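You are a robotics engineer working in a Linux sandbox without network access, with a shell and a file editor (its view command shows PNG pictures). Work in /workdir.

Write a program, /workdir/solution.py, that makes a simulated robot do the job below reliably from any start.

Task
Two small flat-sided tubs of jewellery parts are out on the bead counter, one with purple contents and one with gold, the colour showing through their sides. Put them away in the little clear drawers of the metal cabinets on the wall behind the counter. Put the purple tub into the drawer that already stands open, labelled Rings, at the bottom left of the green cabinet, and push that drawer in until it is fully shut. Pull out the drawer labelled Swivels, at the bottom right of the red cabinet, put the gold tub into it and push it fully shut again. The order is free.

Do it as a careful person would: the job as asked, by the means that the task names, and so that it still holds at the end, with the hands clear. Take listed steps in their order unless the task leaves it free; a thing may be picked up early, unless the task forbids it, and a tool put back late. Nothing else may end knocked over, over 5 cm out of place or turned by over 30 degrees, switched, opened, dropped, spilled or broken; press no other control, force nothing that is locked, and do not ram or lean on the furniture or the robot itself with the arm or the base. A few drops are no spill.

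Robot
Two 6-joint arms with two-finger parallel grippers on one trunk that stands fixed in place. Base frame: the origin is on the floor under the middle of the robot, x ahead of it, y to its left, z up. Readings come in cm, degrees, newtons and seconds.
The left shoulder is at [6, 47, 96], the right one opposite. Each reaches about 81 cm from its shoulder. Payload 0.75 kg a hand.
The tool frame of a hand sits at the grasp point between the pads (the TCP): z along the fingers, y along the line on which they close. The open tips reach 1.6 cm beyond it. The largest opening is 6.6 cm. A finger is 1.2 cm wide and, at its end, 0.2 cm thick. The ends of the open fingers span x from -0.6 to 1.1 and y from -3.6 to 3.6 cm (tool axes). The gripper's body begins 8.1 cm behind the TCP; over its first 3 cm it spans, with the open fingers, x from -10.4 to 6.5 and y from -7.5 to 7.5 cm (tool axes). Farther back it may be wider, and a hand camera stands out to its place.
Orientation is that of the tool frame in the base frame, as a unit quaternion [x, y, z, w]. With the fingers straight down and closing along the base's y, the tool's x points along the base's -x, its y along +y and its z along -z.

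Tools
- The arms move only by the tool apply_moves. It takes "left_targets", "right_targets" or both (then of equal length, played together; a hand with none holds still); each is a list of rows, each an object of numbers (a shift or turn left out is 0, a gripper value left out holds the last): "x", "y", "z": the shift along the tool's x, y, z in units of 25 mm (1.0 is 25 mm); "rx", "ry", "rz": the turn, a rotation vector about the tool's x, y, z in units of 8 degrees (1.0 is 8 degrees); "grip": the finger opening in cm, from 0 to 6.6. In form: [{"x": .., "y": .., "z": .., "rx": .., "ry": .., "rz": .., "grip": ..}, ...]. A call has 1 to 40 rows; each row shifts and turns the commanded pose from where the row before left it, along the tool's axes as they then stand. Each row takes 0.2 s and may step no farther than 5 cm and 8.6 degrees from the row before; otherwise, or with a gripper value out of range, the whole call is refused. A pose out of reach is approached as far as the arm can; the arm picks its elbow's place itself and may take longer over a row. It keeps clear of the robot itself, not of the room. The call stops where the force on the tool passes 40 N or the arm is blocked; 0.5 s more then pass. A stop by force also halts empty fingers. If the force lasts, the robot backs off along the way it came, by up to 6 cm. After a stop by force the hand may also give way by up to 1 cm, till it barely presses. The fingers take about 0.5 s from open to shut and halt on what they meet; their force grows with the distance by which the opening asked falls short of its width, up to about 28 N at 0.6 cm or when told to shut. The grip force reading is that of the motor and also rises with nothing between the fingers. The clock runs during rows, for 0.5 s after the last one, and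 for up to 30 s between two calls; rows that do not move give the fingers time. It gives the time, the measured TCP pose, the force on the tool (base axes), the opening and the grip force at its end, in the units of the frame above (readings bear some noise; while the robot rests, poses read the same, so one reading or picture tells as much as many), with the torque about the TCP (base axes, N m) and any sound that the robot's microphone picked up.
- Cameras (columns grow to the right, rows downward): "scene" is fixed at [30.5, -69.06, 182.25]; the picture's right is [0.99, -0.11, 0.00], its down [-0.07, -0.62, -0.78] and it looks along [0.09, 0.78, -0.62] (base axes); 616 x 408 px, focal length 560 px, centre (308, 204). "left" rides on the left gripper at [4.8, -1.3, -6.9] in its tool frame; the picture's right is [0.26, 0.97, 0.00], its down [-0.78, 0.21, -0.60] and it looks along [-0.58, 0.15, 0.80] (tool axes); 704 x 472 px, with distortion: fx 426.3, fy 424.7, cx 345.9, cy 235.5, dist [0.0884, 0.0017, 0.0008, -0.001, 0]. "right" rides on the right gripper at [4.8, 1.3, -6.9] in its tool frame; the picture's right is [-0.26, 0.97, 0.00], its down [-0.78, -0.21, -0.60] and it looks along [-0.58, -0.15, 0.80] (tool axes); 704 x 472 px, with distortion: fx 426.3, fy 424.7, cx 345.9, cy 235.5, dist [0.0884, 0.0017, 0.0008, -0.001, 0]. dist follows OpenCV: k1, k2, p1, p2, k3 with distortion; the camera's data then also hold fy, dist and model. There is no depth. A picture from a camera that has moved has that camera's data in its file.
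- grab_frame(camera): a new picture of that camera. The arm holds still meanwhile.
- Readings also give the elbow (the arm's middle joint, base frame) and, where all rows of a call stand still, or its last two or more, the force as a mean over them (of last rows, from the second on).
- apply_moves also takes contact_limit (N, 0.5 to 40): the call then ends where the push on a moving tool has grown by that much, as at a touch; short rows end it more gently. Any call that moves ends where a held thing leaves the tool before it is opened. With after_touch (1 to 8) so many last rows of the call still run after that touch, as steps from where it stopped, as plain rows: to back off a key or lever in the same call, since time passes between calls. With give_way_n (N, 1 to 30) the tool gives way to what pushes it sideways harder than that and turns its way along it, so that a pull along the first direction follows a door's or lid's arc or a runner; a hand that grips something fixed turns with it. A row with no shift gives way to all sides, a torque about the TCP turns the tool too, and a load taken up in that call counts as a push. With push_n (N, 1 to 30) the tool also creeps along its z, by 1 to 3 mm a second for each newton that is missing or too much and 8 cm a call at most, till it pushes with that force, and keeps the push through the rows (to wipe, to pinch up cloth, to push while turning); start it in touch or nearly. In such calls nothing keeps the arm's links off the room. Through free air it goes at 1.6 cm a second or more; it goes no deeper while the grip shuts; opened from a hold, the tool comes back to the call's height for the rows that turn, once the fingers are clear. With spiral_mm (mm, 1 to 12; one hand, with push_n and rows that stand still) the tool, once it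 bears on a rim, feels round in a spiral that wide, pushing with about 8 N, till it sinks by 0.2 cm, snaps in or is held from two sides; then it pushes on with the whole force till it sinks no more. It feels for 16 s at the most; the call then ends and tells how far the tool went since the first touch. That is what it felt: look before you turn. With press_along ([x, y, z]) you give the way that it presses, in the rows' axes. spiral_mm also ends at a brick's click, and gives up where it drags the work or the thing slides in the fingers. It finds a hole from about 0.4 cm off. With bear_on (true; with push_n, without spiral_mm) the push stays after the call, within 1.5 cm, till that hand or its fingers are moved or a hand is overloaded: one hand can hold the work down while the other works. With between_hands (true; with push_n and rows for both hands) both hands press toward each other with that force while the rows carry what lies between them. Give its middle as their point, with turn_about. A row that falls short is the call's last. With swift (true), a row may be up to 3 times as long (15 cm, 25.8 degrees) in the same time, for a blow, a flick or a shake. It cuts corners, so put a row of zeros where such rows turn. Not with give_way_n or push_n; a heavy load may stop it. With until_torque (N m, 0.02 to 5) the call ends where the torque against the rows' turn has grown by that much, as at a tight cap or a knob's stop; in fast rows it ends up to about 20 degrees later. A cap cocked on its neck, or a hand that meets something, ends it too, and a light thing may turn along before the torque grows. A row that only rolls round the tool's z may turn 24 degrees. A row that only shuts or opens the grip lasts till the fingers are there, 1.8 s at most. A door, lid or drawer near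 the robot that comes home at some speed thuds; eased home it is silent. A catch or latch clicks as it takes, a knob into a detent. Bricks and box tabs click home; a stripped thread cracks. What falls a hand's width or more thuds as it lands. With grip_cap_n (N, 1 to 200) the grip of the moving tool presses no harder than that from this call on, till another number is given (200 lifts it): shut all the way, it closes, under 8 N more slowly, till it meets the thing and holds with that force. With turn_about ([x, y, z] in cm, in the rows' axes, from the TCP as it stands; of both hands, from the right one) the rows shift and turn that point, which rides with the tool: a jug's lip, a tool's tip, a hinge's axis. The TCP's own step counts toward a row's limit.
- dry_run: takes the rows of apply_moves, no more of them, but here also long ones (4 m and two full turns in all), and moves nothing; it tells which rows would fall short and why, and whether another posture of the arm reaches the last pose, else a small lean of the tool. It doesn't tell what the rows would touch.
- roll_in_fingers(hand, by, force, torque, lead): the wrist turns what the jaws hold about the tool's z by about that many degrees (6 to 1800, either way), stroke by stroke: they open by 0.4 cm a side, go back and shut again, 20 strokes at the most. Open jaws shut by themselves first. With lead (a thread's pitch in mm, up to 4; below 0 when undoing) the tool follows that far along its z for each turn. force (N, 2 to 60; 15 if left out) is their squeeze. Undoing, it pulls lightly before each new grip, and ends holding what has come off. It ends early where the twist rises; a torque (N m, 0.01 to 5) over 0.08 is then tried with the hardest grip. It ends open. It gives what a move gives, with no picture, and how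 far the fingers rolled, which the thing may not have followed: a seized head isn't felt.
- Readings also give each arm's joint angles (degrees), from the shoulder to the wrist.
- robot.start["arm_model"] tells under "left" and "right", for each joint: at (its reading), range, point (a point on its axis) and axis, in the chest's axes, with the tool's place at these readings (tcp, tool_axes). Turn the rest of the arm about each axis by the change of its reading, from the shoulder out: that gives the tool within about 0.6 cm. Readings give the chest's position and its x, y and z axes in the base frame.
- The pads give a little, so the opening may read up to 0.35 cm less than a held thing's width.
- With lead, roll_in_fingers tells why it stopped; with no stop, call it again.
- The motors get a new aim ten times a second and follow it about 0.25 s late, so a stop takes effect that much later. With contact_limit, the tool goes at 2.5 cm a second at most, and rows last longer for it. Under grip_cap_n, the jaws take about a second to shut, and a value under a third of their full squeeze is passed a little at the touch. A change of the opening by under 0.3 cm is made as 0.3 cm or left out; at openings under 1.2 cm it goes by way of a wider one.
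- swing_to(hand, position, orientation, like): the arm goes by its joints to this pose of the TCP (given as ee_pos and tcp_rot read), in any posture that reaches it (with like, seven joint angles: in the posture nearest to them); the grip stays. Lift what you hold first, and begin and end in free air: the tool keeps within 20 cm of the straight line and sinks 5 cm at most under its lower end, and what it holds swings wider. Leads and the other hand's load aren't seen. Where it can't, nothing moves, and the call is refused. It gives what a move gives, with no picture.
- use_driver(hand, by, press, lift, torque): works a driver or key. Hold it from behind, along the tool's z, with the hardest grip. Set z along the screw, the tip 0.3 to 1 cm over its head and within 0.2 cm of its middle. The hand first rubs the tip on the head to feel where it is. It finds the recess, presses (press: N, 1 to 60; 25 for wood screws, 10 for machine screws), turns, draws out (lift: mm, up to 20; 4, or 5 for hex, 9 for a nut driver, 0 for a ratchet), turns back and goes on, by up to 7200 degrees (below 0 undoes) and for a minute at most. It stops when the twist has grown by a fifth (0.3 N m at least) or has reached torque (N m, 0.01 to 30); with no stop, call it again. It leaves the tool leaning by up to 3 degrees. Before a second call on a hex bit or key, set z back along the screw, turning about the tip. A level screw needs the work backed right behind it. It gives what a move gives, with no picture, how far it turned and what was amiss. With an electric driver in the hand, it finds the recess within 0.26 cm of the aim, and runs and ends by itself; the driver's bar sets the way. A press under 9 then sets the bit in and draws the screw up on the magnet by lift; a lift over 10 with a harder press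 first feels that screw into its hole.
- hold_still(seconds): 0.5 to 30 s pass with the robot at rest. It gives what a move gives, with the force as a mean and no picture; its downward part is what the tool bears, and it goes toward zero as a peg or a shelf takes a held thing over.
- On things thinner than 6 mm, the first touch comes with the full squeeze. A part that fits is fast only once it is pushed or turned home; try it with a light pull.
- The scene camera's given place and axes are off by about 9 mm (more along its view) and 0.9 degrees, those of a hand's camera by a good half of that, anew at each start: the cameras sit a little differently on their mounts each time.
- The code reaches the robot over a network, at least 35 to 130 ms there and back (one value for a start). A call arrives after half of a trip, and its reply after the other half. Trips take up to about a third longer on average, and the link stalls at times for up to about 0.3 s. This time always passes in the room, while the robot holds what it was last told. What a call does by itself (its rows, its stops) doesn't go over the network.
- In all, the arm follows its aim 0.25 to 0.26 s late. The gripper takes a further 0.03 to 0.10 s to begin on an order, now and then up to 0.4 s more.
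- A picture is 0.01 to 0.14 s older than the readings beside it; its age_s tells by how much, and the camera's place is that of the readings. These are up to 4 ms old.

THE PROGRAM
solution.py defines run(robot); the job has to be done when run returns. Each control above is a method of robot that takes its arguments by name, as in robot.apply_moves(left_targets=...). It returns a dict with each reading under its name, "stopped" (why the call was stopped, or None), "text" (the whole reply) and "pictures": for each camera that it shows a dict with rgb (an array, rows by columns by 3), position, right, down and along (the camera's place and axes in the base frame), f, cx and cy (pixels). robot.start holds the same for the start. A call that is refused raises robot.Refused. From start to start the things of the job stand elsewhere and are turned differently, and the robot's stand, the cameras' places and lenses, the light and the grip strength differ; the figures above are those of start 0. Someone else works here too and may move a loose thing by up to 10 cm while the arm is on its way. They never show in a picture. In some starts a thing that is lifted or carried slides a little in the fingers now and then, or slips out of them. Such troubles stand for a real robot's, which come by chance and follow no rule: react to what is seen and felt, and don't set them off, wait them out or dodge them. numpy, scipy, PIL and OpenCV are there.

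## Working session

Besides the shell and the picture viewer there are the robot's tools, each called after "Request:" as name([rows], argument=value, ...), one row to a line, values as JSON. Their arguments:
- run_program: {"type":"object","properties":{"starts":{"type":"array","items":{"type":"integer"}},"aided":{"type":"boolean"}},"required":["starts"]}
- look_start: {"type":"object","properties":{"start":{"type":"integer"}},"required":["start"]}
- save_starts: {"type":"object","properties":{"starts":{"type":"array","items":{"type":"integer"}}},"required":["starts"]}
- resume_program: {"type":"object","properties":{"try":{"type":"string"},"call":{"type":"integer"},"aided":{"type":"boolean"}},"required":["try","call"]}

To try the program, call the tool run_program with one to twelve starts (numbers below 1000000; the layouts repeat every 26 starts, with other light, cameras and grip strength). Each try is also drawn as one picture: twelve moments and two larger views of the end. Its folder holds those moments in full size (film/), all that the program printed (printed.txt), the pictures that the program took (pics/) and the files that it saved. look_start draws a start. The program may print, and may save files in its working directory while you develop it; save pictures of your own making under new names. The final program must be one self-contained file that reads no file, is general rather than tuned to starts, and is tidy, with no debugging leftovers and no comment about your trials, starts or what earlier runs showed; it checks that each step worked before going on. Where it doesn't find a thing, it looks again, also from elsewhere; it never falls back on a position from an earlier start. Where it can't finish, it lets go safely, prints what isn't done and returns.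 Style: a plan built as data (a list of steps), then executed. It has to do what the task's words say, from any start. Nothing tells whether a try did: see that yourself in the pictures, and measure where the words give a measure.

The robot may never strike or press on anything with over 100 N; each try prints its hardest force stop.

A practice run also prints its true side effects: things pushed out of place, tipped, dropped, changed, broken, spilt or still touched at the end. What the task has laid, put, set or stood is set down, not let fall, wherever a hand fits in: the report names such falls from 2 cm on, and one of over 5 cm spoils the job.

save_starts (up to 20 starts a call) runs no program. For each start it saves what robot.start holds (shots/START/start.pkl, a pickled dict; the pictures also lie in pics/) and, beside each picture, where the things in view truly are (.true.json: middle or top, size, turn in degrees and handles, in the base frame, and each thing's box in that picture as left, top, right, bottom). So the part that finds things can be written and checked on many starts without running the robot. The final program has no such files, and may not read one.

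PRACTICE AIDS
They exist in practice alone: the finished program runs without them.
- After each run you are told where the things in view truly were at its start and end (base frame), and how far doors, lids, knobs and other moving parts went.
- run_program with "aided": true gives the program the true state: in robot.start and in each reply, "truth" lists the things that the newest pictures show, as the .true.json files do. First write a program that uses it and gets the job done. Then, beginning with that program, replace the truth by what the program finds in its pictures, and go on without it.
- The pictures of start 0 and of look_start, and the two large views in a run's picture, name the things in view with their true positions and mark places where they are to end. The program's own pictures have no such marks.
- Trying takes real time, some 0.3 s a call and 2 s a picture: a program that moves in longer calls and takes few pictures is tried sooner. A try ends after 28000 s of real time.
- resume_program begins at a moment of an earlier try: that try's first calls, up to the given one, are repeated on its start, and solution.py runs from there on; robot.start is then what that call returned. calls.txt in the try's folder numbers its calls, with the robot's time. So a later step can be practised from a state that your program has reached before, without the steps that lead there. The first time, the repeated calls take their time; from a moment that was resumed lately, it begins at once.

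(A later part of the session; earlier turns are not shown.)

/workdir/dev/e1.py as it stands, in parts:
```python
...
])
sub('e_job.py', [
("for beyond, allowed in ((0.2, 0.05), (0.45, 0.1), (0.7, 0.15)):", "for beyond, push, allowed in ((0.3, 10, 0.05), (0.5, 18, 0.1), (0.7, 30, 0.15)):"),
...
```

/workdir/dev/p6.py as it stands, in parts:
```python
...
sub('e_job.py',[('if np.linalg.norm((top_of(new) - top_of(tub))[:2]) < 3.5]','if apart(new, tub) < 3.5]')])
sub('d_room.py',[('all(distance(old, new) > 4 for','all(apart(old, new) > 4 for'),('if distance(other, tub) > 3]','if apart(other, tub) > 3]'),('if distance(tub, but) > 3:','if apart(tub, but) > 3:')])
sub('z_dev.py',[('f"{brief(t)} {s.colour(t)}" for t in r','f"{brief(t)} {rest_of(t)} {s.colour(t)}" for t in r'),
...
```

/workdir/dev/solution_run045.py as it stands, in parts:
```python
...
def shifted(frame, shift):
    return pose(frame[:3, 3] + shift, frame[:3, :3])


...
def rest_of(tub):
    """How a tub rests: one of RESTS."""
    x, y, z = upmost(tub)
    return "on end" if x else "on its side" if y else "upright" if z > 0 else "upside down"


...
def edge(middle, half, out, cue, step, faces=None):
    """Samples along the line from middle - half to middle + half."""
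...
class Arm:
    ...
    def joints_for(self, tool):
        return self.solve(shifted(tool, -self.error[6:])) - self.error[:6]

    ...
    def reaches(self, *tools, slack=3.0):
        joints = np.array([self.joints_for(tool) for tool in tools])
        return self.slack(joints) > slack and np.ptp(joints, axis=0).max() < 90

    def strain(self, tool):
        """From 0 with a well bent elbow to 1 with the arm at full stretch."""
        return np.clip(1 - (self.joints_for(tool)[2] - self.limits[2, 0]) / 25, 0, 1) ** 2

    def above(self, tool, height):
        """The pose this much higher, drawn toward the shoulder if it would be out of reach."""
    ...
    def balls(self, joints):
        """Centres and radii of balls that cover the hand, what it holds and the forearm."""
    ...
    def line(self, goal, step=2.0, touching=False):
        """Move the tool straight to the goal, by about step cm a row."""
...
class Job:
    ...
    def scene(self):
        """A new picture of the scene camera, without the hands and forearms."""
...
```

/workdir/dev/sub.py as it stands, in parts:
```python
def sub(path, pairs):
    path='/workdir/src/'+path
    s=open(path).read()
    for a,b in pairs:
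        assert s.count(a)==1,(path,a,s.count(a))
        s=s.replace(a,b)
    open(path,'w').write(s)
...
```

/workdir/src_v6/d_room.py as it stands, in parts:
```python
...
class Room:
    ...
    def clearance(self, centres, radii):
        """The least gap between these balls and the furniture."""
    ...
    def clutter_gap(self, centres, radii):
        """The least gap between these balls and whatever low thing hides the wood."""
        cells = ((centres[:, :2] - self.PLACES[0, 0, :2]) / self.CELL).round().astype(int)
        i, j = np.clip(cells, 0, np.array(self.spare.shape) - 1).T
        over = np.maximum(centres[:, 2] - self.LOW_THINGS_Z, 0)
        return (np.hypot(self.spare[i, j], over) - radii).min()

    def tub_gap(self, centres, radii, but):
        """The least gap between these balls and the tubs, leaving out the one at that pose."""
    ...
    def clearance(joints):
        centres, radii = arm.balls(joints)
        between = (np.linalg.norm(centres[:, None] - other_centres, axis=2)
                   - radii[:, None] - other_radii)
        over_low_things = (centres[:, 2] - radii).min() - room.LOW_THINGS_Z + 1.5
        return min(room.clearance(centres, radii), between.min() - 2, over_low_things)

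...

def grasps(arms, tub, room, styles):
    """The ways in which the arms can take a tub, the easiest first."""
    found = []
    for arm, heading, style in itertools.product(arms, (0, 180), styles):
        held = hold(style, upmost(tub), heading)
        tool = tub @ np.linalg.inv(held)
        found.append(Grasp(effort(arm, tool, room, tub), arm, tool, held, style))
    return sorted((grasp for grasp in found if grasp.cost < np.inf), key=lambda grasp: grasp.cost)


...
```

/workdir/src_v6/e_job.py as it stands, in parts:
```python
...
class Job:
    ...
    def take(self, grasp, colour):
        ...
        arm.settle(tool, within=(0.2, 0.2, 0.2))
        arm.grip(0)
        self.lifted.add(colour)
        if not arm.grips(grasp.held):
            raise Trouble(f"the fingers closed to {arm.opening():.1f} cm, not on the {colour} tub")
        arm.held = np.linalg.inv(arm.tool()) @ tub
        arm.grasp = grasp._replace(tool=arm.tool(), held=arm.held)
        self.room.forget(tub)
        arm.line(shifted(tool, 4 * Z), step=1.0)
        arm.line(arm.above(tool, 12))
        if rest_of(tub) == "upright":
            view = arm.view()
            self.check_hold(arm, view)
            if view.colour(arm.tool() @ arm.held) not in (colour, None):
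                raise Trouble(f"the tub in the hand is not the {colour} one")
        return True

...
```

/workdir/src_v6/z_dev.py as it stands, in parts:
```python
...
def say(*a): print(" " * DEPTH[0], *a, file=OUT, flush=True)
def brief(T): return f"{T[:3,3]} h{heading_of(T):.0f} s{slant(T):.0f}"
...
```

Request:
resume_program(try="056_start780007", call=76, aided=true)

```text
start 780007: the program ran to its end; ended at 161 s after 6 calls; force stops 0; side effects: swivels tub on the floor; picture: runs/057_start780007/film.png
truly, at the start (base frame, cm): rings tub middle [29.3, -17.9, 87.4], turned 151.0 degrees; rings compartment top [59.6, -22.8, 98.8], turned -90.0 degrees; rings drawer middle [61.4, -22.8, 100.4], slid to 11.5 (shut 0.0, open 11.5); swivels drawer middle [72.9, -8.8, 100.4], slid to 0.0 (shut 0.0, open 11.5); swivels tub middle [27.8, -2.7, 87.4], turned -169.0 degrees; kettle lid middle [41.1, -53.5, 107.5], turned to -0.0 degrees (shut 0.0, open 82.0); spare jar cap middle [38.0, 51.0, 94.1], turned -90.0 degrees; kettle middle [41.0, -56.3, 97.4], turned -90.0 degrees; glass gravel jar cap middle [38.0, 63.0, 94.1], turned -90.0 degrees; spare jar middle [38.0, 51.0, 90.2], turned -90.0 degrees; kettle switch middle [31.3, -58.7, 89.8], turned to 0.0 degrees (shut 0.0, open 14.0); sequin bowl middle [38.0, 38.4, 88.8], turned 0.0 degrees; kettle base middle [41.0, -53.2, 87.1], turned -90.0 degrees; glass gravel jar middle [38.0, 63.0, 90.2], turned -90.0 degrees; measuring jug middle [51.5, 65.0, 93.2], turned 0.0 degrees; bead jar cap middle [38.0, 75.0, 94.1], turned -90.0 degrees
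truly, at the end (base frame, cm): rings tub middle [71.2, -22.7, 100.3], turned -91.0 degrees; rings drawer middle [72.9, -22.8, 100.4], slid to -0.0 (shut 0.0, open 11.5); swivels drawer middle [61.4, -8.8, 100.4], slid to 11.46 (shut 0.0, open 11.5); swivels compartment top [59.6, -8.8, 98.8], turned -90.0 degrees; portion cup middle [36.0, 5.4, 89.3], turned 0.0 degrees; spare jar cap middle [38.0, 51.0, 94.1], turned -90.0 degrees; glass gravel jar cap middle [38.0, 63.0, 94.1], turned -90.0 degrees; spare jar middle [38.0, 51.0, 90.2], turned -90.0 degrees; sequin bowl middle [38.0, 38.4, 88.8], turned 0.0 degrees; glass gravel jar middle [38.0, 63.0, 90.2], turned -90.0 degrees; sequin spoon middle [36.0, 24.4, 86.7], turned 0.0 degrees; measuring jug middle [51.5, 65.0, 93.2], turned 0.0 degrees; bead jar cap middle [38.0, 75.0, 94.1], turned -90.0 degrees; bead jar middle [38.0, 75.0, 90.2], turned -90.0 degrees; tiles tub middle [70.1, 46.2, 113.5], turned -91.0 degrees; dice tub middle [70.1, 54.4, 113.5], turned -86.0 degrees
truly, parts that move: rings drawer slides from 0 (shut) to 115 (open) mm: 115 at the start, -0 to 115 on the way, -0 at the end; swivels drawer slides from 0 (shut) to 115 (open) mm: 0 at the start, 0 to 114.6 on the way, 114.6 at the end; kettle lid turns from 0 (shut) to 82 (open) degrees: -0 at the start, -0 to -0 on the way, -0 at the end; kettle switch turns from 0 (shut) to 14 (open) degrees: 0 at the start, 0 to 0 on the way, 0 at the end; snow drawer slides from 0 (shut) to 115 (open) mm: -0 at the start, -0 to -0 on the way, -0 at the end; wax drawer slides from 0 (shut) to 115 (open) mm: 0 at the start, 0 to 0 on the way, 0 at the end; crowns drawer slides from 0 (shut) to 115 (open) mm: 0 at the start, 0 to 0 on the way, 0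 at the end; suns drawer slides from 0 (shut) to 115 (open) mm: 0 at the start, 0 to 0 on the way, 0 at the end
stopped in row 5 (right hand): the held thing left the tool; the commanded pose is now the measured one | right [28.29, -5.13, 101.23] [0.742, -0.67, 0.016, 0.034] 0.0 24.5
['t: 158.8', 'heard: thud', 'stopped in row 5 (right hand): the held thing left the tool; the commanded pose is now the measured one']
[('swivels tub', [28.1, -10.4, 2.5], 169)]
[]
```

```bash
cd /workdir/runs/057_start780007; ls pics film | tr '\n' ' '; python - <<'E'
from PIL import Image, ImageDraw
import glob
fs=['../056_start780007/pics/085_right.png','../056_start780007/pics/088_right.png']+sorted(glob.glob('pics/*right.png'))[-2:-1]+sorted(glob.glob('pics/*scene.png'))[-2:-1]
S=Image.new('RGB',(600*2,400*2))
for i,f in enumerate(fs):
    im=Image.open(f).convert('RGB').resize((600,400)); ImageDraw.Draw(im).text((4,4),f,fill=(255,255,0)); S.paste(im,(600*(i%2),400*(i//2)))
S.save('/workdir/dev/look_780007.png')
E
cd /workdir; for d in $(grep -l "held thing left" runs/*/dev.txt); do echo "== $d"; awk '/choose/{c=$0} /TRUE.*tub/{t=$0} /lid n/{l=$0} /held thing left/{print substr(c,1,90); print substr(l,1,150); print substr($0,1,50); f=1} f&&/ tubs /{print substr($0,1,170); f=0}' $d; done | head -120
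```

```text
film: 00_0s.png 01_24s.png 02_42s.png 03_54s.png 04_68s.png 05_82s.png 06_96s.png 07_107s.png 08_120s.png 09_140s.png 10_159s.png 11_161s.png  pics: 097_right.json 097_right.png 098_scene.json 098_scene.png 100_right.json 100_right.png 101_scene.json 101_scene.png == runs/011_start4/dev.txt
   choose left tilt 5 h-18 cost 0.02 
    #17 lid n86 1.00 change [0.01 0.   0.09 0.13 0.39 0.02] at [38.11 16.83 88.59] h-18 s0
    STOP stopped in row 5 (left hand): the held th
    #19 scene tubs [37.63 17.21 88.49] h-16 s0 gold
== runs/012_start11/dev.txt
  choose right style (5, 2.15) h-4 cost 0.02 
   #4 lid n86 1.00 change [-0.05  0.    0.   -0.35  0.64  0.04] at [30.38  6.83 88.59] h-4 s1
   STOP stopped in row 5 (right hand): the held th
   #6 scene tubs [27.79 14.77 88.48] h72 s0 gold
== runs/014_start12/dev.txt

  #6 lid n76 0.97 change [-0.36  0.07 -0.35 -0.54  0.04 -1.6 ] at [28.16  1.24 88.59] h67 s1
  STOP stopped in row 5 (left hand): the held thin
== runs/015_start0/dev.txt

  #26 lid n75 1.00 change [ 0.13  0.26 -0.29  0.02  0.5  -0.21] at [39.21 -6.31 88.51] h8 s1
  STOP stopped in row 5 (left hand): the held thin
== runs/015_start18/dev.txt

  #4 lid n79 1.00 change [ 0.19 -0.16  0.1  -0.22 -0.58 -0.97] at [35.05  6.49 88.73] h-13 s1
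  STOP stopped in row 5 (right hand): the held thi
== runs/018_start11/dev.txt
  choose right style (5, 1.0) h-108 cost 1.86 
   #18 lid n86 1.00 change [-0.03  0.    0.07  0.27  0.17 -0.08] at [27.61 14.81 88.63] h72 s0
   STOP stopped in row 5 (right hand): the held th
   #21 scene tubs [27.75 15.09 88.55] h72 s0 upright gold
== runs/018_start17/dev.txt
  choose left style (5, 1.0) h-27 cost 2.00 
   #6 lid n86 1.00 change [0.08 0.11 0.13 0.22 0.65 0.44] at [30.34 -6.88 88.67] h153 s1
  STOP stopped in row 3 (left hand): the held thin
   #10 scene tubs [33.18 -6.26 88.88] h-24 s0 upright purple [29.61  1.9  88.75] h-27 s0 upright gold
== runs/019_start23/dev.txt
  choose left style (10, 1.0) h-98 cost 2.70 
   #5 lid n85 0.99 change [-0.05  0.19 -0.03 -0.06 -0.1   0.25] at [38.99 -3.29 88.57] h82 s0
   STOP stopped in row 5 (left hand): the held thi
   #7 scene tubs [38.35  6.02 88.72] h-3 s0 upright None
  choose left style (10, 1.0) h-105 cost 2.70 
   #11 lid n86 1.00 change [-0.06  0.16 -0.03 -0.09 -0.16  0.17] at [38.18 -3.66 88.59] h76 s0
   STOP stopped in row 5 (left hand): the held thi
   #13 scene tubs [38.35  6.02 88.72] h-3 s0 upright None
== runs/020_start40/dev.txt
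  choose right style (5, 1.0) h-46 cost 1.79 
   #3 lid n84 0.98 change [ 0.06 -0.18 -0.06  0.58  0.8  -0.46] at [34.12 -0.17 88.49] h133 s1
   STOP stopped in row 4 (right hand): the held th
   #5 scene tubs [40.15  7.11 88.66] h8 s0 upright gold
== runs/021_start60/dev.txt
  choose left style (5, 1.0) h87 cost 1.79 
   #5 lid n86 1.00 change [ 0.1  -0.02 -0.01 -0.96  0.44  0.23] at [31.84 -3.23 88.65] h87 s1
   STOP stopped in row 3 (left hand): the held thi
   #7 scene tubs [32.79  0.44 88.77] h82 s0 upright purple [37.95 10.22 88.81] h122 s0 upright gold
== runs/043_start2612/dev.txt
  choose right style (5, 1.0) h-111 cost 2.56 
   #3 lid n83 0.97 change [ 0.05  0.05  0.2   0.09  0.15 -0.51] at [28.57  1.66 88.58] h69 s0
   STOP stopped in row 5 (right hand): the held th
   #7 scene tubs [35.24 17.89 88.38] h134 s0 upright gold
  choose left style (5, 1.0) h139 cost 1.80 
   #27 lid n86 1.00 change [-0.17 -0.15  0.02 -0.62 -0.64 -0.33] at [35.12 17.93 88.37] h-41 s1
   STOP stopped in row 4 (left hand): the held thi
   #31 scene tubs [34.44 18.3  88.63] h133 s0 upright gold
== runs/043_start2621/dev.txt
  choose left style (5, 1.0) h46 cost 1.79 
   #19 lid n86 1.00 change [-0.08  0.    0.05 -0.32  0.56 -0.02] at [34.96  7.51 88.45] h46 s1
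   STOP stopped in row 5 (left hand): the held thi
   #23 scene tubs [34.61  7.53 88.64] h47 s0 upright gold
```

View /workdir/dev/look_780007.png

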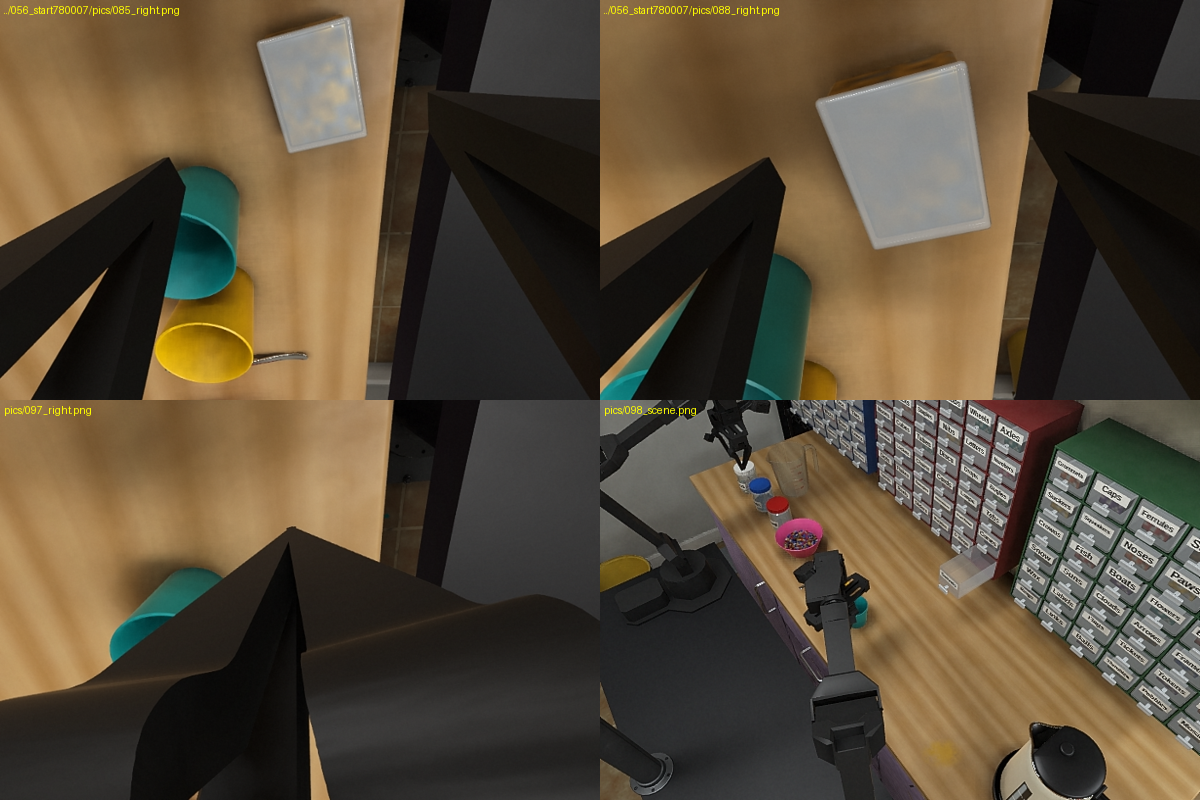

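```bash
cd /workdir; rm -rf src_v7; cp -r src src_v7; cd dev; python - <<'E'
from sub import *
sub('d_room.py', [('''def grasps(arms, tub, room, styles):''',
'''def drawn_in(arm, tool, room):
    """Where a hand with a tub moves to, level and over bare wood, to leave the counter's edge."""
    tub = tool @ arm.held

    def free(at):
        centres, radii = arm.balls(arm.joints_for(at))
        return arm.reaches(tool, at, slack=1.5) and 0.8 < min(
            room.clearance(centres, radii), room.clutter_gap(centres, radii),
            room.tub_gap(centres, radii, but=tub))

    def cost(shift):
        low = shifted(tool, shift)
        from_edge = (arm.above(low, 8) @ arm.held)[0, 3] - COUNTER_X
        return max(0, 13 - from_edge) + 0.2 * np.linalg.norm(shift) + 2 * arm.strain(low)

    shifts = [ahead * X + aside * Y for ahead in (0, 3, 6, 9) for aside in range(-9, 10, 3)]
    for shift in itertools.takewhile(np.any, sorted(shifts, key=cost)):
        way = [shifted(tool, share * shift) for share in np.linspace(0.15, 1, 7)]
        if all(map(free, way + [arm.above(way[-1], height) for height in (4, 8)])):
            return way[-1]
    return None


def grasps(arms, tub, room, styles):''')])
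sub('e_job.py', [('''        arm.line(shifted(tool, 4 * Z), step=1.0)
        arm.line(arm.above(tool, 12))
        if rest_of(tub) == "upright":''',
'''        arm.line(shifted(tool, 4 * Z), step=1.0)
        inward = drawn_in(arm, shifted(tool, 4 * Z), self.room)
        if inward is not None:
            arm.line(inward, step=1.5)
            tool = shifted(inward, -4 * Z)
        arm.line(arm.above(tool, 12))
        if rest_of(tub) == "upright":''')])
E
cd ..; cat >> src/z_dev.py <<'E'
_drawn_in = drawn_in
def drawn_in(arm, tool, room):
    t0 = time.process_time(); r = _drawn_in(arm, tool, room)
    say("DRAWN", brief(tool @ arm.held), "->", None if r is None else (r - tool)[:3, 3], f"strain {arm.strain(tool):.2f} {time.process_time() - t0:.2f}s")
    return r
E
./mk.sh; sed -n 1,12p solution.py
```

```text
"""Put the purple tub into the Rings drawer and the gold tub into the Swivels drawer.

Lengths are in cm, angles in degrees, and poses are 4 x 4 matrices. The room frame has the axes of
the base frame, shifted so that the Rings drawer lies at y = 0. The arm's readings are too rough
for drawers this small, so each hand is steered by its camera, which is first located against its
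own fingers and then against the cabinets.

The fingers are too thick to go down into a drawer beside a tub. A tub is therefore held at one
end, lowered with its other end down until that end is on the drawer's floor, and then let go.
"""
import itertools
from collections import namedtuple
```

Request:
run_program(starts=[780007,780010,520016,780004,520011,520017])

```text
start 780007: the program ran to its end; ended at 220 s after 117 calls; force stops 0; side effects: none; picture: runs/058_start780007/film.png
truly, at the start (base frame, cm): rings tub middle [29.3, -17.9, 87.4], turned 151.0 degrees; rings compartment top [59.6, -22.8, 98.8], turned -90.0 degrees; rings drawer middle [61.4, -22.8, 100.4], slid to 11.5 (shut 0.0, open 11.5); swivels drawer middle [72.9, -8.8, 100.4], slid to 0.0 (shut 0.0, open 11.5); swivels tub middle [27.8, -2.7, 87.4], turned -169.0 degrees; kettle lid middle [41.1, -53.5, 107.5], turned to -0.0 degrees (shut 0.0, open 82.0); spare jar cap middle [38.0, 51.0, 94.1], turned -90.0 degrees; kettle middle [41.0, -56.3, 97.4], turned -90.0 degrees; glass gravel jar cap middle [38.0, 63.0, 94.1], turned -90.0 degrees; spare jar middle [38.0, 51.0, 90.2], turned -90.0 degrees; kettle switch middle [31.3, -58.7, 89.8], turned to 0.0 degrees (shut 0.0, open 14.0); sequin bowl middle [38.0, 38.4, 88.8], turned 0.0 degrees; kettle base middle [41.0, -53.2, 87.1], turned -90.0 degrees; glass gravel jar middle [38.0, 63.0, 90.2], turned -90.0 degrees; measuring jug middle [51.5, 65.0, 93.2], turned 0.0 degrees; bead jar cap middle [38.0, 75.0, 94.1], turned -90.0 degrees
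truly, at the end (base frame, cm): rings tub middle [70.7, -22.6, 100.3], turned -84.0 degrees; rings compartment top [71.1, -22.8, 98.8], turned -90.0 degrees; rings drawer middle [72.9, -22.8, 100.4], slid to -0.0 (shut 0.0, open 11.5); swivels drawer middle [72.9, -8.8, 100.4], slid to -0.0 (shut 0.0, open 11.5); swivels tub middle [71.7, -8.8, 100.3], turned -90.0 degrees; kettle lid middle [41.1, -53.5, 107.5], turned to -0.0 degrees (shut 0.0, open 82.0); spare jar cap middle [38.0, 51.0, 94.1], turned -90.0 degrees; glass gravel jar cap middle [38.0, 63.0, 94.1], turned -90.0 degrees; spare jar middle [38.0, 51.0, 90.2], turned -90.0 degrees; sequin bowl middle [38.0, 38.4, 88.8], turned 0.0 degrees; kettle middle [41.0, -56.3, 97.4], turned -90.0 degrees; glass gravel jar middle [38.0, 63.0, 90.2], turned -90.0 degrees; measuring jug middle [51.5, 65.0, 93.2], turned 0.0 degrees; bead jar cap middle [38.0, 75.0, 94.1], turned -90.0 degrees; kettle base middle [41.0, -53.2, 87.1], turned -90.0 degrees; sequin spoon middle [36.0, 24.4, 86.7], turned 0.0 degrees
truly, parts that move: rings drawer slides from 0 (shut) to 115 (open) mm: 115 at the start, -0 to 115 on the way, -0 at the end; swivels drawer slides from 0 (shut) to 115 (open) mm: 0 at the start, 0 to 112.7 on the way, -0 at the end; kettle lid turns from 0 (shut) to 82 (open) degrees: -0 at the start, -0 to -0 on the way, -0 at the end; kettle switch turns from 0 (shut) to 14 (open) degrees: 0 at the start, 0 to 0 on the way, 0 at the end; snow drawer slides from 0 (shut) to 115 (open) mm: -0 at the start, -0 to -0 on the way, -0 at the end; wax drawer slides from 0 (shut) to 115 (open) mm: 0 at the start, 0 to 0 on the way, 0 at the end; crowns drawer slides from 0 (shut) to 115 (open) mm: 0 at the start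, 0 to 0 on the way, 0 at the end; suns drawer slides from 0 (shut) to 115 (open) mm: 0 at the start, 0 to 0 on the way, 0 at the end
Both tubs are put away and both drawers are shut.

start 780010: the program ran to its end; ended at 171 s after 102 calls; force stops 0; side effects: none; picture: runs/058_start780010/film.png
truly, at the start (base frame, cm): rings tub middle [29.7, -1.1, 87.4], turned -70.0 degrees; rings compartment top [59.6, 2.2, 98.8], turned -90.0 degrees; rings drawer middle [61.4, 2.2, 100.4], slid to 11.5 (shut 0.0, open 11.5); swivels drawer middle [72.9, 16.2, 100.4], slid to 0.0 (shut 0.0, open 11.5); swivels tub middle [26.9, 16.8, 87.4], turned -74.0 degrees; kettle lid middle [41.1, -28.5, 107.5], turned to -0.0 degrees (shut 0.0, open 82.0); kettle middle [41.0, -31.3, 97.4], turned -90.0 degrees; kettle switch middle [31.3, -33.7, 89.8], turned to 0.0 degrees (shut 0.0, open 14.0); sequin bowl middle [38.0, 54.7, 88.8], turned 0.0 degrees; sequin spoon middle [36.0, 40.7, 86.7], turned 0.0 degrees; portion cup middle [36.0, 30.7, 89.3], turned 0.0 degrees; kettle base middle [41.0, -28.2, 87.1], turned -90.0 degrees; spare jar cap middle [38.0, 76.0, 94.1], turned -90.0 degrees; portion cup middle [36.0, 21.7, 89.3], turned 0.0 degrees; spare jar middle [38.0, 76.0, 90.2], turned -90.0 degrees; sliders tub middle [70.1, 40.8, 100.3], turned -85.0 degrees
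truly, at the end (base frame, cm): rings tub middle [71.5, 1.7, 100.3], turned -97.0 degrees; rings drawer middle [72.9, 2.2, 100.4], slid to -0.0 (shut 0.0, open 11.5); swivels drawer middle [72.9, 16.2, 100.4], slid to -0.0 (shut 0.0, open 11.5); swivels tub middle [71.1, 16.1, 100.3], turned -89.0 degrees; kettle lid middle [41.1, -28.5, 107.5], turned to -0.0 degrees (shut 0.0, open 82.0); kettle middle [41.0, -31.3, 97.4], turned -90.0 degrees; kettle switch middle [31.3, -33.7, 89.8], turned to 0.0 degrees (shut 0.0, open 14.0); kettle base middle [41.0, -28.2, 87.1], turned -90.0 degrees; portion cup middle [36.0, 21.7, 89.3], turned 0.0 degrees; knobs tub middle [70.1, 32.6, 133.3], turned -92.0 degrees; hinges drawer middle [72.9, 40.8, 133.4], slid to 0.0 (shut 0.0, open 11.5); discs drawer middle [72.9, 32.6, 120.2], slid to 0.0 (shut 0.0, open 11.5); nibs drawer middle [72.9, 32.6, 126.8], slid to 0.0 (shut 0.0, open 11.5); cords drawer middle [72.9, 32.6, 113.6], slid to -0.0 (shut 0.0, open 11.5); seals drawer middle [72.9, -38.8, 113.6], slid to 0.0 (shut 0.0, open 11.5); mosaic tub middle [70.1, -38.8, 100.3], turned -93.0 degrees
truly, parts that move: rings drawer slides from 0 (shut) to 115 (open) mm: 115 at the start, -0 to 115 on the way, -0 at the end; swivels drawer slides from 0 (shut) to 115 (open) mm: 0 at the start, 0 to 114.9 on the way, -0 at the end; kettle lid turns from 0 (shut) to 82 (open) degrees: -0 at the start, -0 to -0 on the way, -0 at the end; kettle switch turns from 0 (shut) to 14 (open) degrees: 0 at the start, 0 to 0 on the way, 0 at the end; snow drawer slides from 0 (shut) to 115 (open) mm: -0 at the start, -0 to -0 on the way, -0 at the end; wax drawer slides from 0 (shut) to 115 (open) mm: 0 at the start, 0 to 0 on the way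, 0 at the end; crowns drawer slides from 0 (shut) to 115 (open) mm: 0 at the start, 0 to 0 on the way, 0 at the end; suns drawer slides from 0 (shut) to 115 (open) mm: 0 at the start, 0 to 0 on the way, 0 at the end
Both tubs are put away and both drawers are shut.

start 520016: the program ran to its end; ended at 198 s after 89 calls; force stops 0; side effects: none; picture: runs/058_start520016/film.png
truly, at the start (base frame, cm): rings tub middle [26.7, 6.8, 87.4], turned -48.0 degrees; rings compartment top [59.6, 7.2, 98.8], turned -90.0 degrees; rings drawer middle [61.4, 7.2, 100.4], slid to 11.5 (shut 0.0, open 11.5); swivels drawer middle [72.9, 21.2, 100.4], slid to 0.0 (shut 0.0, open 11.5); swivels tub middle [35.4, 22.9, 87.4], turned 86.0 degrees; kettle lid middle [41.1, -23.5, 107.5], turned to -0.0 degrees (shut 0.0, open 82.0); kettle middle [41.0, -26.3, 97.4], turned -90.0 degrees; kettle base middle [41.0, -23.2, 87.1], turned -90.0 degrees; portion cup middle [48.2, 30.0, 89.3], turned 0.0 degrees; seals tub middle [70.1, -33.8, 113.5], turned -87.0 degrees; coins tub middle [70.1, -33.8, 106.9], turned -92.0 degrees; portion cup middle [48.2, 39.0, 89.3], turned 0.0 degrees; fins tub middle [70.1, -33.8, 126.7], turned -92.0 degrees; bugles tub middle [70.1, 21.2, 120.1], turned -92.0 degrees; numbers tub middle [70.1, 21.2, 126.7], turned -87.0 degrees; drops tub middle [70.1, 29.4, 120.1], turned -92.0 degrees
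truly, at the end (base frame, cm): rings tub middle [48.5, 2.5, 87.4], turned 143.0 degrees; rings compartment top [59.6, 7.2, 98.8], turned -90.0 degrees; rings drawer middle [61.4, 7.2, 100.4], slid to 11.5 (shut 0.0, open 11.5); swivels drawer middle [72.9, 21.2, 100.4], slid to 0.0 (shut 0.0, open 11.5); kettle lid middle [41.1, -23.5, 107.5], turned to -0.0 degrees (shut 0.0, open 82.0); kettle switch middle [31.3, -28.7, 89.8], turned to 0.0 degrees (shut 0.0, open 14.0); kettle middle [41.0, -26.3, 97.4], turned -90.0 degrees; kettle base middle [41.0, -23.2, 87.1], turned -90.0 degrees; cords tub middle [70.1, 37.6, 113.5], turned -94.0 degrees; portion cup middle [48.2, 30.0, 89.3], turned 0.0 degrees; chains drawer middle [72.9, 45.8, 113.6], slid to -0.0 (shut 0.0, open 11.5); rhinestones tub middle [70.1, 37.6, 106.9], turned -92.0 degrees; discs drawer middle [72.9, 37.6, 120.2], slid to 0.0 (shut 0.0, open 11.5); drops tub middle [70.1, 29.4, 120.1], turned -92.0 degrees; nibs drawer middle [72.9, 37.6, 126.8], slid to 0.0 (shut 0.0, open 11.5); cords drawer middle [72.9, 37.6, 113.6], slid to -0.0 (shut 0.0, open 11.5)
truly, parts that move: rings drawer slides from 0 (shut) to 115 (open) mm: 115 at the start, 115 to 115 on the way, 115 at the end; swivels drawer slides from 0 (shut) to 115 (open) mm: 0 at the start, 0 to 0 on the way, 0 at the end; kettle lid turns from 0 (shut) to 82 (open) degrees: -0 at the start, -0 to -0 on the way, -0 at the end; snow drawer slides from 0 (shut) to 115 (open) mm: -0 at the start, -0 to -0 on the way, -0 at the end; wax drawer slides from 0 (shut) to 115 (open) mm: 0 at the start, 0 to 0 on the way, 0 at the end; crowns drawer slides from 0 (shut) to 115 (open) mm: 0 at the start, 0 to 0 on the way, 0 at the end; suns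 drawer slides from 0 (shut) to 115 (open) mm: 0 at the start, 0 to 0 on the way, 0 at the end; labels drawer slides from 0 (shut) to 115 (open) mm: 0 at the start, 0 to 0 on the way, 0 at the end
Trying to put the purple tub into the Rings drawer: the tub slipped out of the fingers.
Trying to put the purple tub into the Rings drawer: the tub is out of reach.
Trying to put the purple tub into the Rings drawer: the tub is out of reach.
Trying to put the purple tub into the Rings drawer: the tub is out of reach.
Trying to put the purple tub into the Rings drawer: the tub is out of reach.
Trying to put the purple tub into the Rings drawer: the tub is out of reach.
Not done: put the purple tub into the Rings drawer; shut the Rings drawer; pull out the Swivels drawer; put the gold tub into the Swivels drawer; shut the Swivels drawer.

start 780004: the program ran to its end; ended at 185 s after 100 calls; force stops 1, the hardest at 40 N; side effects: none; picture: runs/058_start780004/film.png
truly, at the start (base frame, cm): rings tub middle [28.2, 2.2, 87.4], turned -174.0 degrees; rings compartment top [59.6, -2.8, 98.8], turned -90.0 degrees; rings drawer middle [61.4, -2.8, 100.4], slid to 11.5 (shut 0.0, open 11.5); swivels drawer middle [72.9, 11.2, 100.4], slid to 0.0 (shut 0.0, open 11.5); swivels tub middle [38.0, 14.3, 87.4], turned 72.0 degrees; kettle lid middle [41.1, -33.5, 107.5], turned to -0.0 degrees (shut 0.0, open 82.0); kettle middle [41.0, -36.3, 97.4], turned -90.0 degrees; kettle switch middle [31.3, -38.7, 89.8], turned to 0.0 degrees (shut 0.0, open 14.0); sequin bowl middle [38.0, 57.4, 88.8], turned 0.0 degrees; sequin spoon middle [36.0, 43.4, 86.7], turned 0.0 degrees; portion cup middle [36.0, 33.4, 89.3], turned 0.0 degrees; spare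 jar cap middle [38.0, 71.0, 94.1], turned -90.0 degrees; kettle base middle [41.0, -33.2, 87.1], turned -90.0 degrees; portion cup middle [36.0, 24.4, 89.3], turned 0.0 degrees; spare jar middle [38.0, 71.0, 90.2], turned -90.0 degrees; tubes tub middle [70.1, 35.8, 120.1], turned -91.0 degrees
truly, at the end (base frame, cm): rings tub middle [71.3, -2.3, 100.3], turned -88.0 degrees; rings drawer middle [72.9, -2.8, 100.4], slid to -0.0 (shut 0.0, open 11.5); swivels drawer middle [72.9, 11.2, 100.4], slid to -0.0 (shut 0.0, open 11.5); swivels tub middle [71.0, 11.3, 100.3], turned 92.0 degrees; swivels compartment top [71.1, 11.2, 98.8], turned -90.0 degrees; kettle lid middle [41.1, -33.5, 107.5], turned to -0.0 degrees (shut 0.0, open 82.0); kettle middle [41.0, -36.3, 97.4], turned -90.0 degrees; kettle switch middle [31.3, -38.7, 89.8], turned to 0.0 degrees (shut 0.0, open 14.0); kettle base middle [41.0, -33.2, 87.1], turned -90.0 degrees; tubes tub middle [70.1, 35.8, 120.1], turned -91.0 degrees; portion cup middle [36.0, 24.4, 89.3], turned 0.0 degrees; staples tub middle [70.1, 35.8, 126.7], turned -93.0 degrees; apples drawer middle [72.9, -43.8, 120.2], slid to 0.0 (shut 0.0, open 11.5); fins drawer middle [72.9, -43.8, 126.8], slid to 0.0 (shut 0.0, open 11.5); tubes drawer middle [72.9, 35.8, 120.2], slid to -0.0 (shut 0.0, open 11.5); seals drawer middle [72.9, -43.8, 113.6], slid to 0.0 (shut 0.0, open 11.5)
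truly, parts that move: rings drawer slides from 0 (shut) to 115 (open) mm: 115 at the start, -0 to 115 on the way, -0 at the end; swivels drawer slides from 0 (shut) to 115 (open) mm: 0 at the start, 0 to 114.8 on the way, -0 at the end; kettle lid turns from 0 (shut) to 82 (open) degrees: -0 at the start, -0 to -0 on the way, -0 at the end; kettle switch turns from 0 (shut) to 14 (open) degrees: 0 at the start, 0 to 0 on the way, 0 at the end; snow drawer slides from 0 (shut) to 115 (open) mm: -0 at the start, -0 to -0 on the way, -0 at the end; wax drawer slides from 0 (shut) to 115 (open) mm: 0 at the start, 0 to 0 on the way, 0 at the end; crowns drawer slides from 0 (shut) to 115 (open) mm: 0 at the start, 0 to 0 on the way, 0 at the end; suns drawer slides from 0 (shut) to 115 (open) mm: 0 at the start, 0 to 0 on the way, 0 at the end
Both tubs are put away and both drawers are shut.

start 520011: the program ran to its end; ended at 177 s after 100 calls; force stops 1, the hardest at 40 N; side effects: none; picture: runs/058_start520011/film.png
truly, at the start (base frame, cm): rings tub middle [30.4, -16.0, 87.4], turned 86.0 degrees; rings compartment top [59.6, -22.8, 98.8], turned -90.0 degrees; rings drawer middle [61.4, -22.8, 100.4], slid to 11.5 (shut 0.0, open 11.5); swivels drawer middle [72.9, -8.8, 100.4], slid to 0.0 (shut 0.0, open 11.5); swivels tub middle [27.8, -8.0, 87.4], turned 162.0 degrees; spare jar cap middle [38.0, 51.0, 94.1], turned -90.0 degrees; spare jar middle [38.0, 51.0, 90.2], turned -90.0 degrees; glass gravel jar cap middle [38.0, 63.0, 94.1], turned -90.0 degrees; glass gravel jar middle [38.0, 63.0, 90.2], turned -90.0 degrees; measuring jug middle [51.5, 65.0, 93.2], turned 0.0 degrees; bead jar cap middle [38.0, 75.0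, 94.1], turned -90.0 degrees; sequin bowl middle [50.3, 33.0, 88.8], turned 0.0 degrees; kettle lid middle [41.1, -53.5, 107.5], turned to -0.0 degrees (shut 0.0, open 82.0); bead jar middle [38.0, 75.0, 90.2], turned -90.0 degrees; suckers tub middle [70.1, -22.8, 126.7], turned -95.0 degrees; cameos tub middle [70.1, 32.2, 113.5], turned -89.0 degrees
truly, at the end (base frame, cm): rings tub middle [70.9, -22.7, 100.3], turned 86.0 degrees; rings compartment top [71.1, -22.8, 98.8], turned -90.0 degrees; rings drawer middle [72.9, -22.8, 100.4], slid to -0.0 (shut 0.0, open 11.5); swivels drawer middle [72.9, -8.8, 100.4], slid to -0.0 (shut 0.0, open 11.5); swivels tub middle [70.0, -8.5, 100.3], turned -88.0 degrees; kettle lid middle [41.1, -53.5, 107.5], turned to -0.0 degrees (shut 0.0, open 82.0); spare jar cap middle [38.0, 51.0, 94.1], turned -90.0 degrees; spare jar middle [38.0, 51.0, 90.2], turned -90.0 degrees; glass gravel jar cap middle [38.0, 63.0, 94.1], turned -90.0 degrees; kettle middle [41.0, -56.3, 97.4], turned -90.0 degrees; glass gravel jar middle [38.0, 63.0, 90.2], turned -90.0 degrees; kettle switch middle [31.3, -58.7, 89.8], turned to 0.0 degrees (shut 0.0, open 14.0); kettle base middle [41.0, -53.2, 87.1], turned -90.0 degrees; measuring jug middle [51.5, 65.0, 93.2], turned 0.0 degrees; bead jar cap middle [38.0, 75.0, 94.1], turned -90.0 degrees; sequin bowl middle [50.3, 33.0, 88.8], turned 0.0 degrees
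truly, parts that move: rings drawer slides from 0 (shut) to 115 (open) mm: 115 at the start, -0 to 115 on the way, -0 at the end; swivels drawer slides from 0 (shut) to 115 (open) mm: 0 at the start, 0 to 115 on the way, -0 at the end; kettle lid turns from 0 (shut) to 82 (open) degrees: -0 at the start, -0 to -0 on the way, -0 at the end; snow drawer slides from 0 (shut) to 115 (open) mm: -0 at the start, -0 to -0 on the way, -0 at the end; wax drawer slides from 0 (shut) to 115 (open) mm: 0 at the start, 0 to 0 on the way, 0 at the end; crowns drawer slides from 0 (shut) to 115 (open) mm: 0 at the start, 0 to 0 on the way, 0 at the end; suns drawer slides from 0 (shut) to 115 (open) mm: 0 at the start, 0 to 0 on the way, 0 at the end; labels drawer slides from 0 (shut) to 115 (open) mm: 0 at the start, 0 to 0 on the way, 0 at the end
Both tubs are put away and both drawers are shut.

start 520017: the program ran to its end; ended at 189 s after 110 calls; force stops 2, the hardest at 40 N; side effects: none; picture: runs/058_start520017/film.png
truly, at the start (base frame, cm): rings tub middle [30.3, 0.7, 87.4], turned 64.0 degrees; rings compartment top [59.6, 7.2, 98.8], turned -90.0 degrees; rings drawer middle [61.4, 7.2, 100.4], slid to 11.5 (shut 0.0, open 11.5); swivels drawer middle [72.9, 21.2, 100.4], slid to 0.0 (shut 0.0, open 11.5); swivels tub middle [29.6, 8.9, 87.4], turned -118.0 degrees; kettle lid middle [41.1, -23.5, 107.5], turned to -0.0 degrees (shut 0.0, open 82.0); kettle middle [41.0, -26.3, 97.4], turned -90.0 degrees; portion cup middle [47.1, 39.0, 89.3], turned 0.0 degrees; sequin spoon middle [47.1, 49.0, 86.7], turned 0.0 degrees; portion cup middle [47.1, 30.0, 89.3], turned 0.0 degrees; sequin bowl middle [49.1, 63.0, 88.8],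 turned 0.0 degrees; kettle base middle [41.0, -23.2, 87.1], turned -90.0 degrees; chains tub middle [70.1, 45.8, 113.5], turned -92.0 degrees; tubes tub middle [70.1, 45.8, 120.1], turned -91.0 degrees; lockets tub middle [70.1, 54.0, 113.5], turned -88.0 degrees; spare jar cap middle [38.0, 81.0, 94.1], turned -90.0 degrees
truly, at the end (base frame, cm): rings tub middle [70.0, 6.7, 100.3], turned 90.0 degrees; rings drawer middle [72.9, 7.2, 100.4], slid to -0.0 (shut 0.0, open 11.5); swivels drawer middle [72.9, 21.2, 100.4], slid to -0.0 (shut 0.0, open 11.5); swivels tub middle [70.6, 21.1, 100.3], turned -82.0 degrees; swivels compartment top [71.1, 21.2, 98.8], turned -90.0 degrees; kettle lid middle [41.1, -23.5, 107.5], turned to -0.0 degrees (shut 0.0, open 82.0); kettle middle [41.0, -26.3, 97.4], turned -90.0 degrees; portion cup middle [47.1, 39.0, 89.3], turned 0.0 degrees; tubes tub middle [70.1, 45.8, 120.1], turned -91.0 degrees; staples tub middle [70.1, 45.8, 126.7], turned -93.0 degrees; sequin spoon middle [47.1, 49.0, 86.7], turned 0.0 degrees; chains tub middle [70.1, 45.8, 113.5], turned -92.0 degrees; tacks tub middle [70.1, 54.0, 126.7], turned -92.0 degrees; lockets tub middle [70.1, 54.0, 113.5], turned -88.0 degrees; kettle base middle [41.0, -23.2, 87.1], turned -90.0 degrees; portion cup middle [47.1, 30.0, 89.3], turned 0.0 degrees
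truly, parts that move: rings drawer slides from 0 (shut) to 115 (open) mm: 115 at the start, -0 to 115 on the way, -0 at the end; swivels drawer slides from 0 (shut) to 115 (open) mm: 0 at the start, 0 to 115 on the way, -0 at the end; kettle lid turns from 0 (shut) to 82 (open) degrees: -0 at the start, -0 to -0 on the way, -0 at the end; snow drawer slides from 0 (shut) to 115 (open) mm: -0 at the start, -0 to -0 on the way, -0 at the end; wax drawer slides from 0 (shut) to 115 (open) mm: 0 at the start, 0 to 0 on the way, 0 at the end; crowns drawer slides from 0 (shut) to 115 (open) mm: 0 at the start, 0 to 0 on the way, 0 at the end; suns drawer slides from 0 (shut) to 115 (open) mm: 0 at the start, 0 to 0 on the way, 0 at the end; links drawer slides from 0 (shut) to 115 (open) mm: 0 at the start, 0 to 0 on the way, 0 at the end
Both tubs are put away and both drawers are shut.
```

```bash
cd /workdir; grep -h DRAWN runs/058_*/dev.txt; grep -v -E "locate|TRUE" runs/058_start520016/dev.txt | cut -c1-170 | head -32; grep -n "TUB_LENGTH, \|^TUB_\|^FRONT_X\|^HANDLE\|^FRAME\|^FLOOR\|^RIM\|^FINGER\|^TIP_Z\|^WIDE" src/a_geo.py; grep -n -A12 "^def pointing" src/a_geo.py
```

```text
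   DRAWN [30.27  6.62 92.6 ] h-4 s0 -> [6. 0. 0.] strain 0.00 0.01s
   DRAWN [27.68 14.79 92.65] h72 s0 -> [9. 0. 0.] strain 0.00 0.01s
   DRAWN [26.86  0.19 92.48] h42 s0 -> [9. 0. 0.] strain 0.00 0.01s
   DRAWN [30.41 -6.91 92.64] h-26 s0 -> [6. 0. 0.] strain 0.00 0.02s
   DRAWN [29.9   1.68 92.54] h-27 s0 -> [6. 0. 0.] strain 0.00 0.01s
   DRAWN [28.29  4.88 92.88] h97 s0 -> [ 9. -3.  0.] strain 0.00 0.01s
   DRAWN [37.94 16.98 92.56] h-18 s0 -> None strain 0.00 0.01s
   DRAWN [27.39 -1.32 92.62] h61 s0 -> [9. 0. 0.] strain 0.00 0.01s
   DRAWN [27.75 19.6  92.67] h101 s0 -> [9. 0. 0.] strain 0.00 0.01s
   DRAWN [29.73 -3.06 92.52] h20 s0 -> [6. 3. 0.] strain 0.00 0.01s
   DRAWN [26.93 14.81 92.6 ] h16 s0 -> [ 3. -9.  0.] strain 0.00 0.02s
 > survey
 > stow purple Rings
  > find purple
   #0 scene tubs [35.38 15.89 88.7 ] h-4 s0 upright gold [26.67 -0.07 88.82] h43 s0 upright purple
  > pull Rings
  choose left style (5, 1.0) h43 cost 2.13 
  #2 left tubs [26.95  0.24 88.38] h42 s0 upright None
  choose left style (5, 1.0) h42 cost 2.09 
  > take purple
   #3 lid n78 0.91 change [-0.2  -0.03  0.1   0.26  0.35 -0.38] at [26.75  0.21 88.48] h42 s0
   grip 0 -> 4.59 33.1N moved [-0.03 -0.02 -0.05]
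   DRAWN [26.86  0.19 92.48] h42 s0 -> [9. 0. 0.] strain 0.00 0.01s
   STOP stopped in row 5 (left hand): the held thing left the tool; the commanded pose is now the measured one [7.4, -11.4, 6.2] [-0.1, -0.2, -0.6]
   !  the tub slipped out of the fingers
  !  the tub slipped out of the fingers
 > recover
 > stow purple Rings
  #4 tipped 0.00 at [ 53.16  -1.24 101.92] h135 s90 change [-1.66 -1.24 -0.03  0.    0.   -2.96]
  #4 tipped 0.00 at [ 56.21   1.41 101.96] h135 s90 change [-0.01  1.41  0.01  0.    0.    0.15]
  #4 tipped 0.00 at [ 57.61   1.42 101.96] h135 s90 change [-0.01  1.42  0.01  0.    0.    0.18]
  #4 tipped 0.00 at [ 59.52   1.42 101.99] h135 s90 change [0.5  1.42 0.04 0.   0.   0.08]
  > lies_in left Rings
   #5 lid n41 0.48 change [ 2.12 -0.51  0.14 -0.25 -0.38 -0.07] at [ 62.45  -0.51 101.59] h-0 s0
   #6 lid n33 0.38 change [-0.54  1.7   0.08  0.22  0.07  0.01] at [ 59.79   1.7  101.53] h0 s0
  > find purple
   #7 scene tubs [35.37 15.91 88.71] h-4 s0 upright gold
   #8 left tubs [35.48 16.17 88.49] h-4 s0 upright None [48.52 -4.08 85.92] h53 s180 upside down purple
  > pull Rings
  !  the tub is out of reach
 > recover
 > stow purple Rings
  #10 tipped 0.00 at [ 53.2   0.  101.9] h135 s90 change [-1.62  0.   -0.05  0.    0.   -4.4 ]
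25:HANDLE_X, HANDLE_Z, HANDLE_HALF = 64.2, 100.2, (0.25, 1.47, 0.53)
26:FRONT_X, FRONT_Z, FRONT_HALF = 65.82, 101.55, (3.61, 3.05)
28:FRAME_X, FRAME_Z, FRAME_SIDE = 65.97, 97.82, 4.29
29:FLOOR_Z, RIM_Z, INNER_HALF, OUTER_HALF = 98.8, 104.3, 3.3, 3.5
32:TUB_LENGTH, TUB_WIDTH, TUB_HEIGHT = 6.3, 4.7, 2.65
35:WIDE, TIP_Z = 6.6, 1.58
36:FINGER = np.array([(TIP_Z, -0.03, 0.94, 0.0, 0.23), (-3.3, -1.8, 1.95, 0.46, 2.3),
129:TUB_SIZE, TUB_MIDDLE = np.array([TUB_LENGTH, TUB_WIDTH, TUB_HEIGHT]), -TUB_HEIGHT / 2 * Z
130:TUB_CORNERS = TUB_MIDDLE + TUB_SIZE / 2 * CUBE
64:def pointing(heading, tilt, lean=0.0, at=(0, 0, 0)):
65-    """A tool pose whose fingers tilt from straight down toward the heading, camera on top."""
66-    rotation = turn("z", heading) @ turn("x", lean) @ turn("y", -tilt) @ turn("x", 180)
67-    return pose(at, rotation)
68-
69-
70-def shifted(frame, shift):
71-    return pose(frame[:3, 3] + shift, frame[:3, :3])
72-
73-
74-def nudged(frame, change):
75-    """The frame shifted and turned about its own origin; change may be a stack of 6-vectors."""
76-    change = np.asarray(change, float)
```

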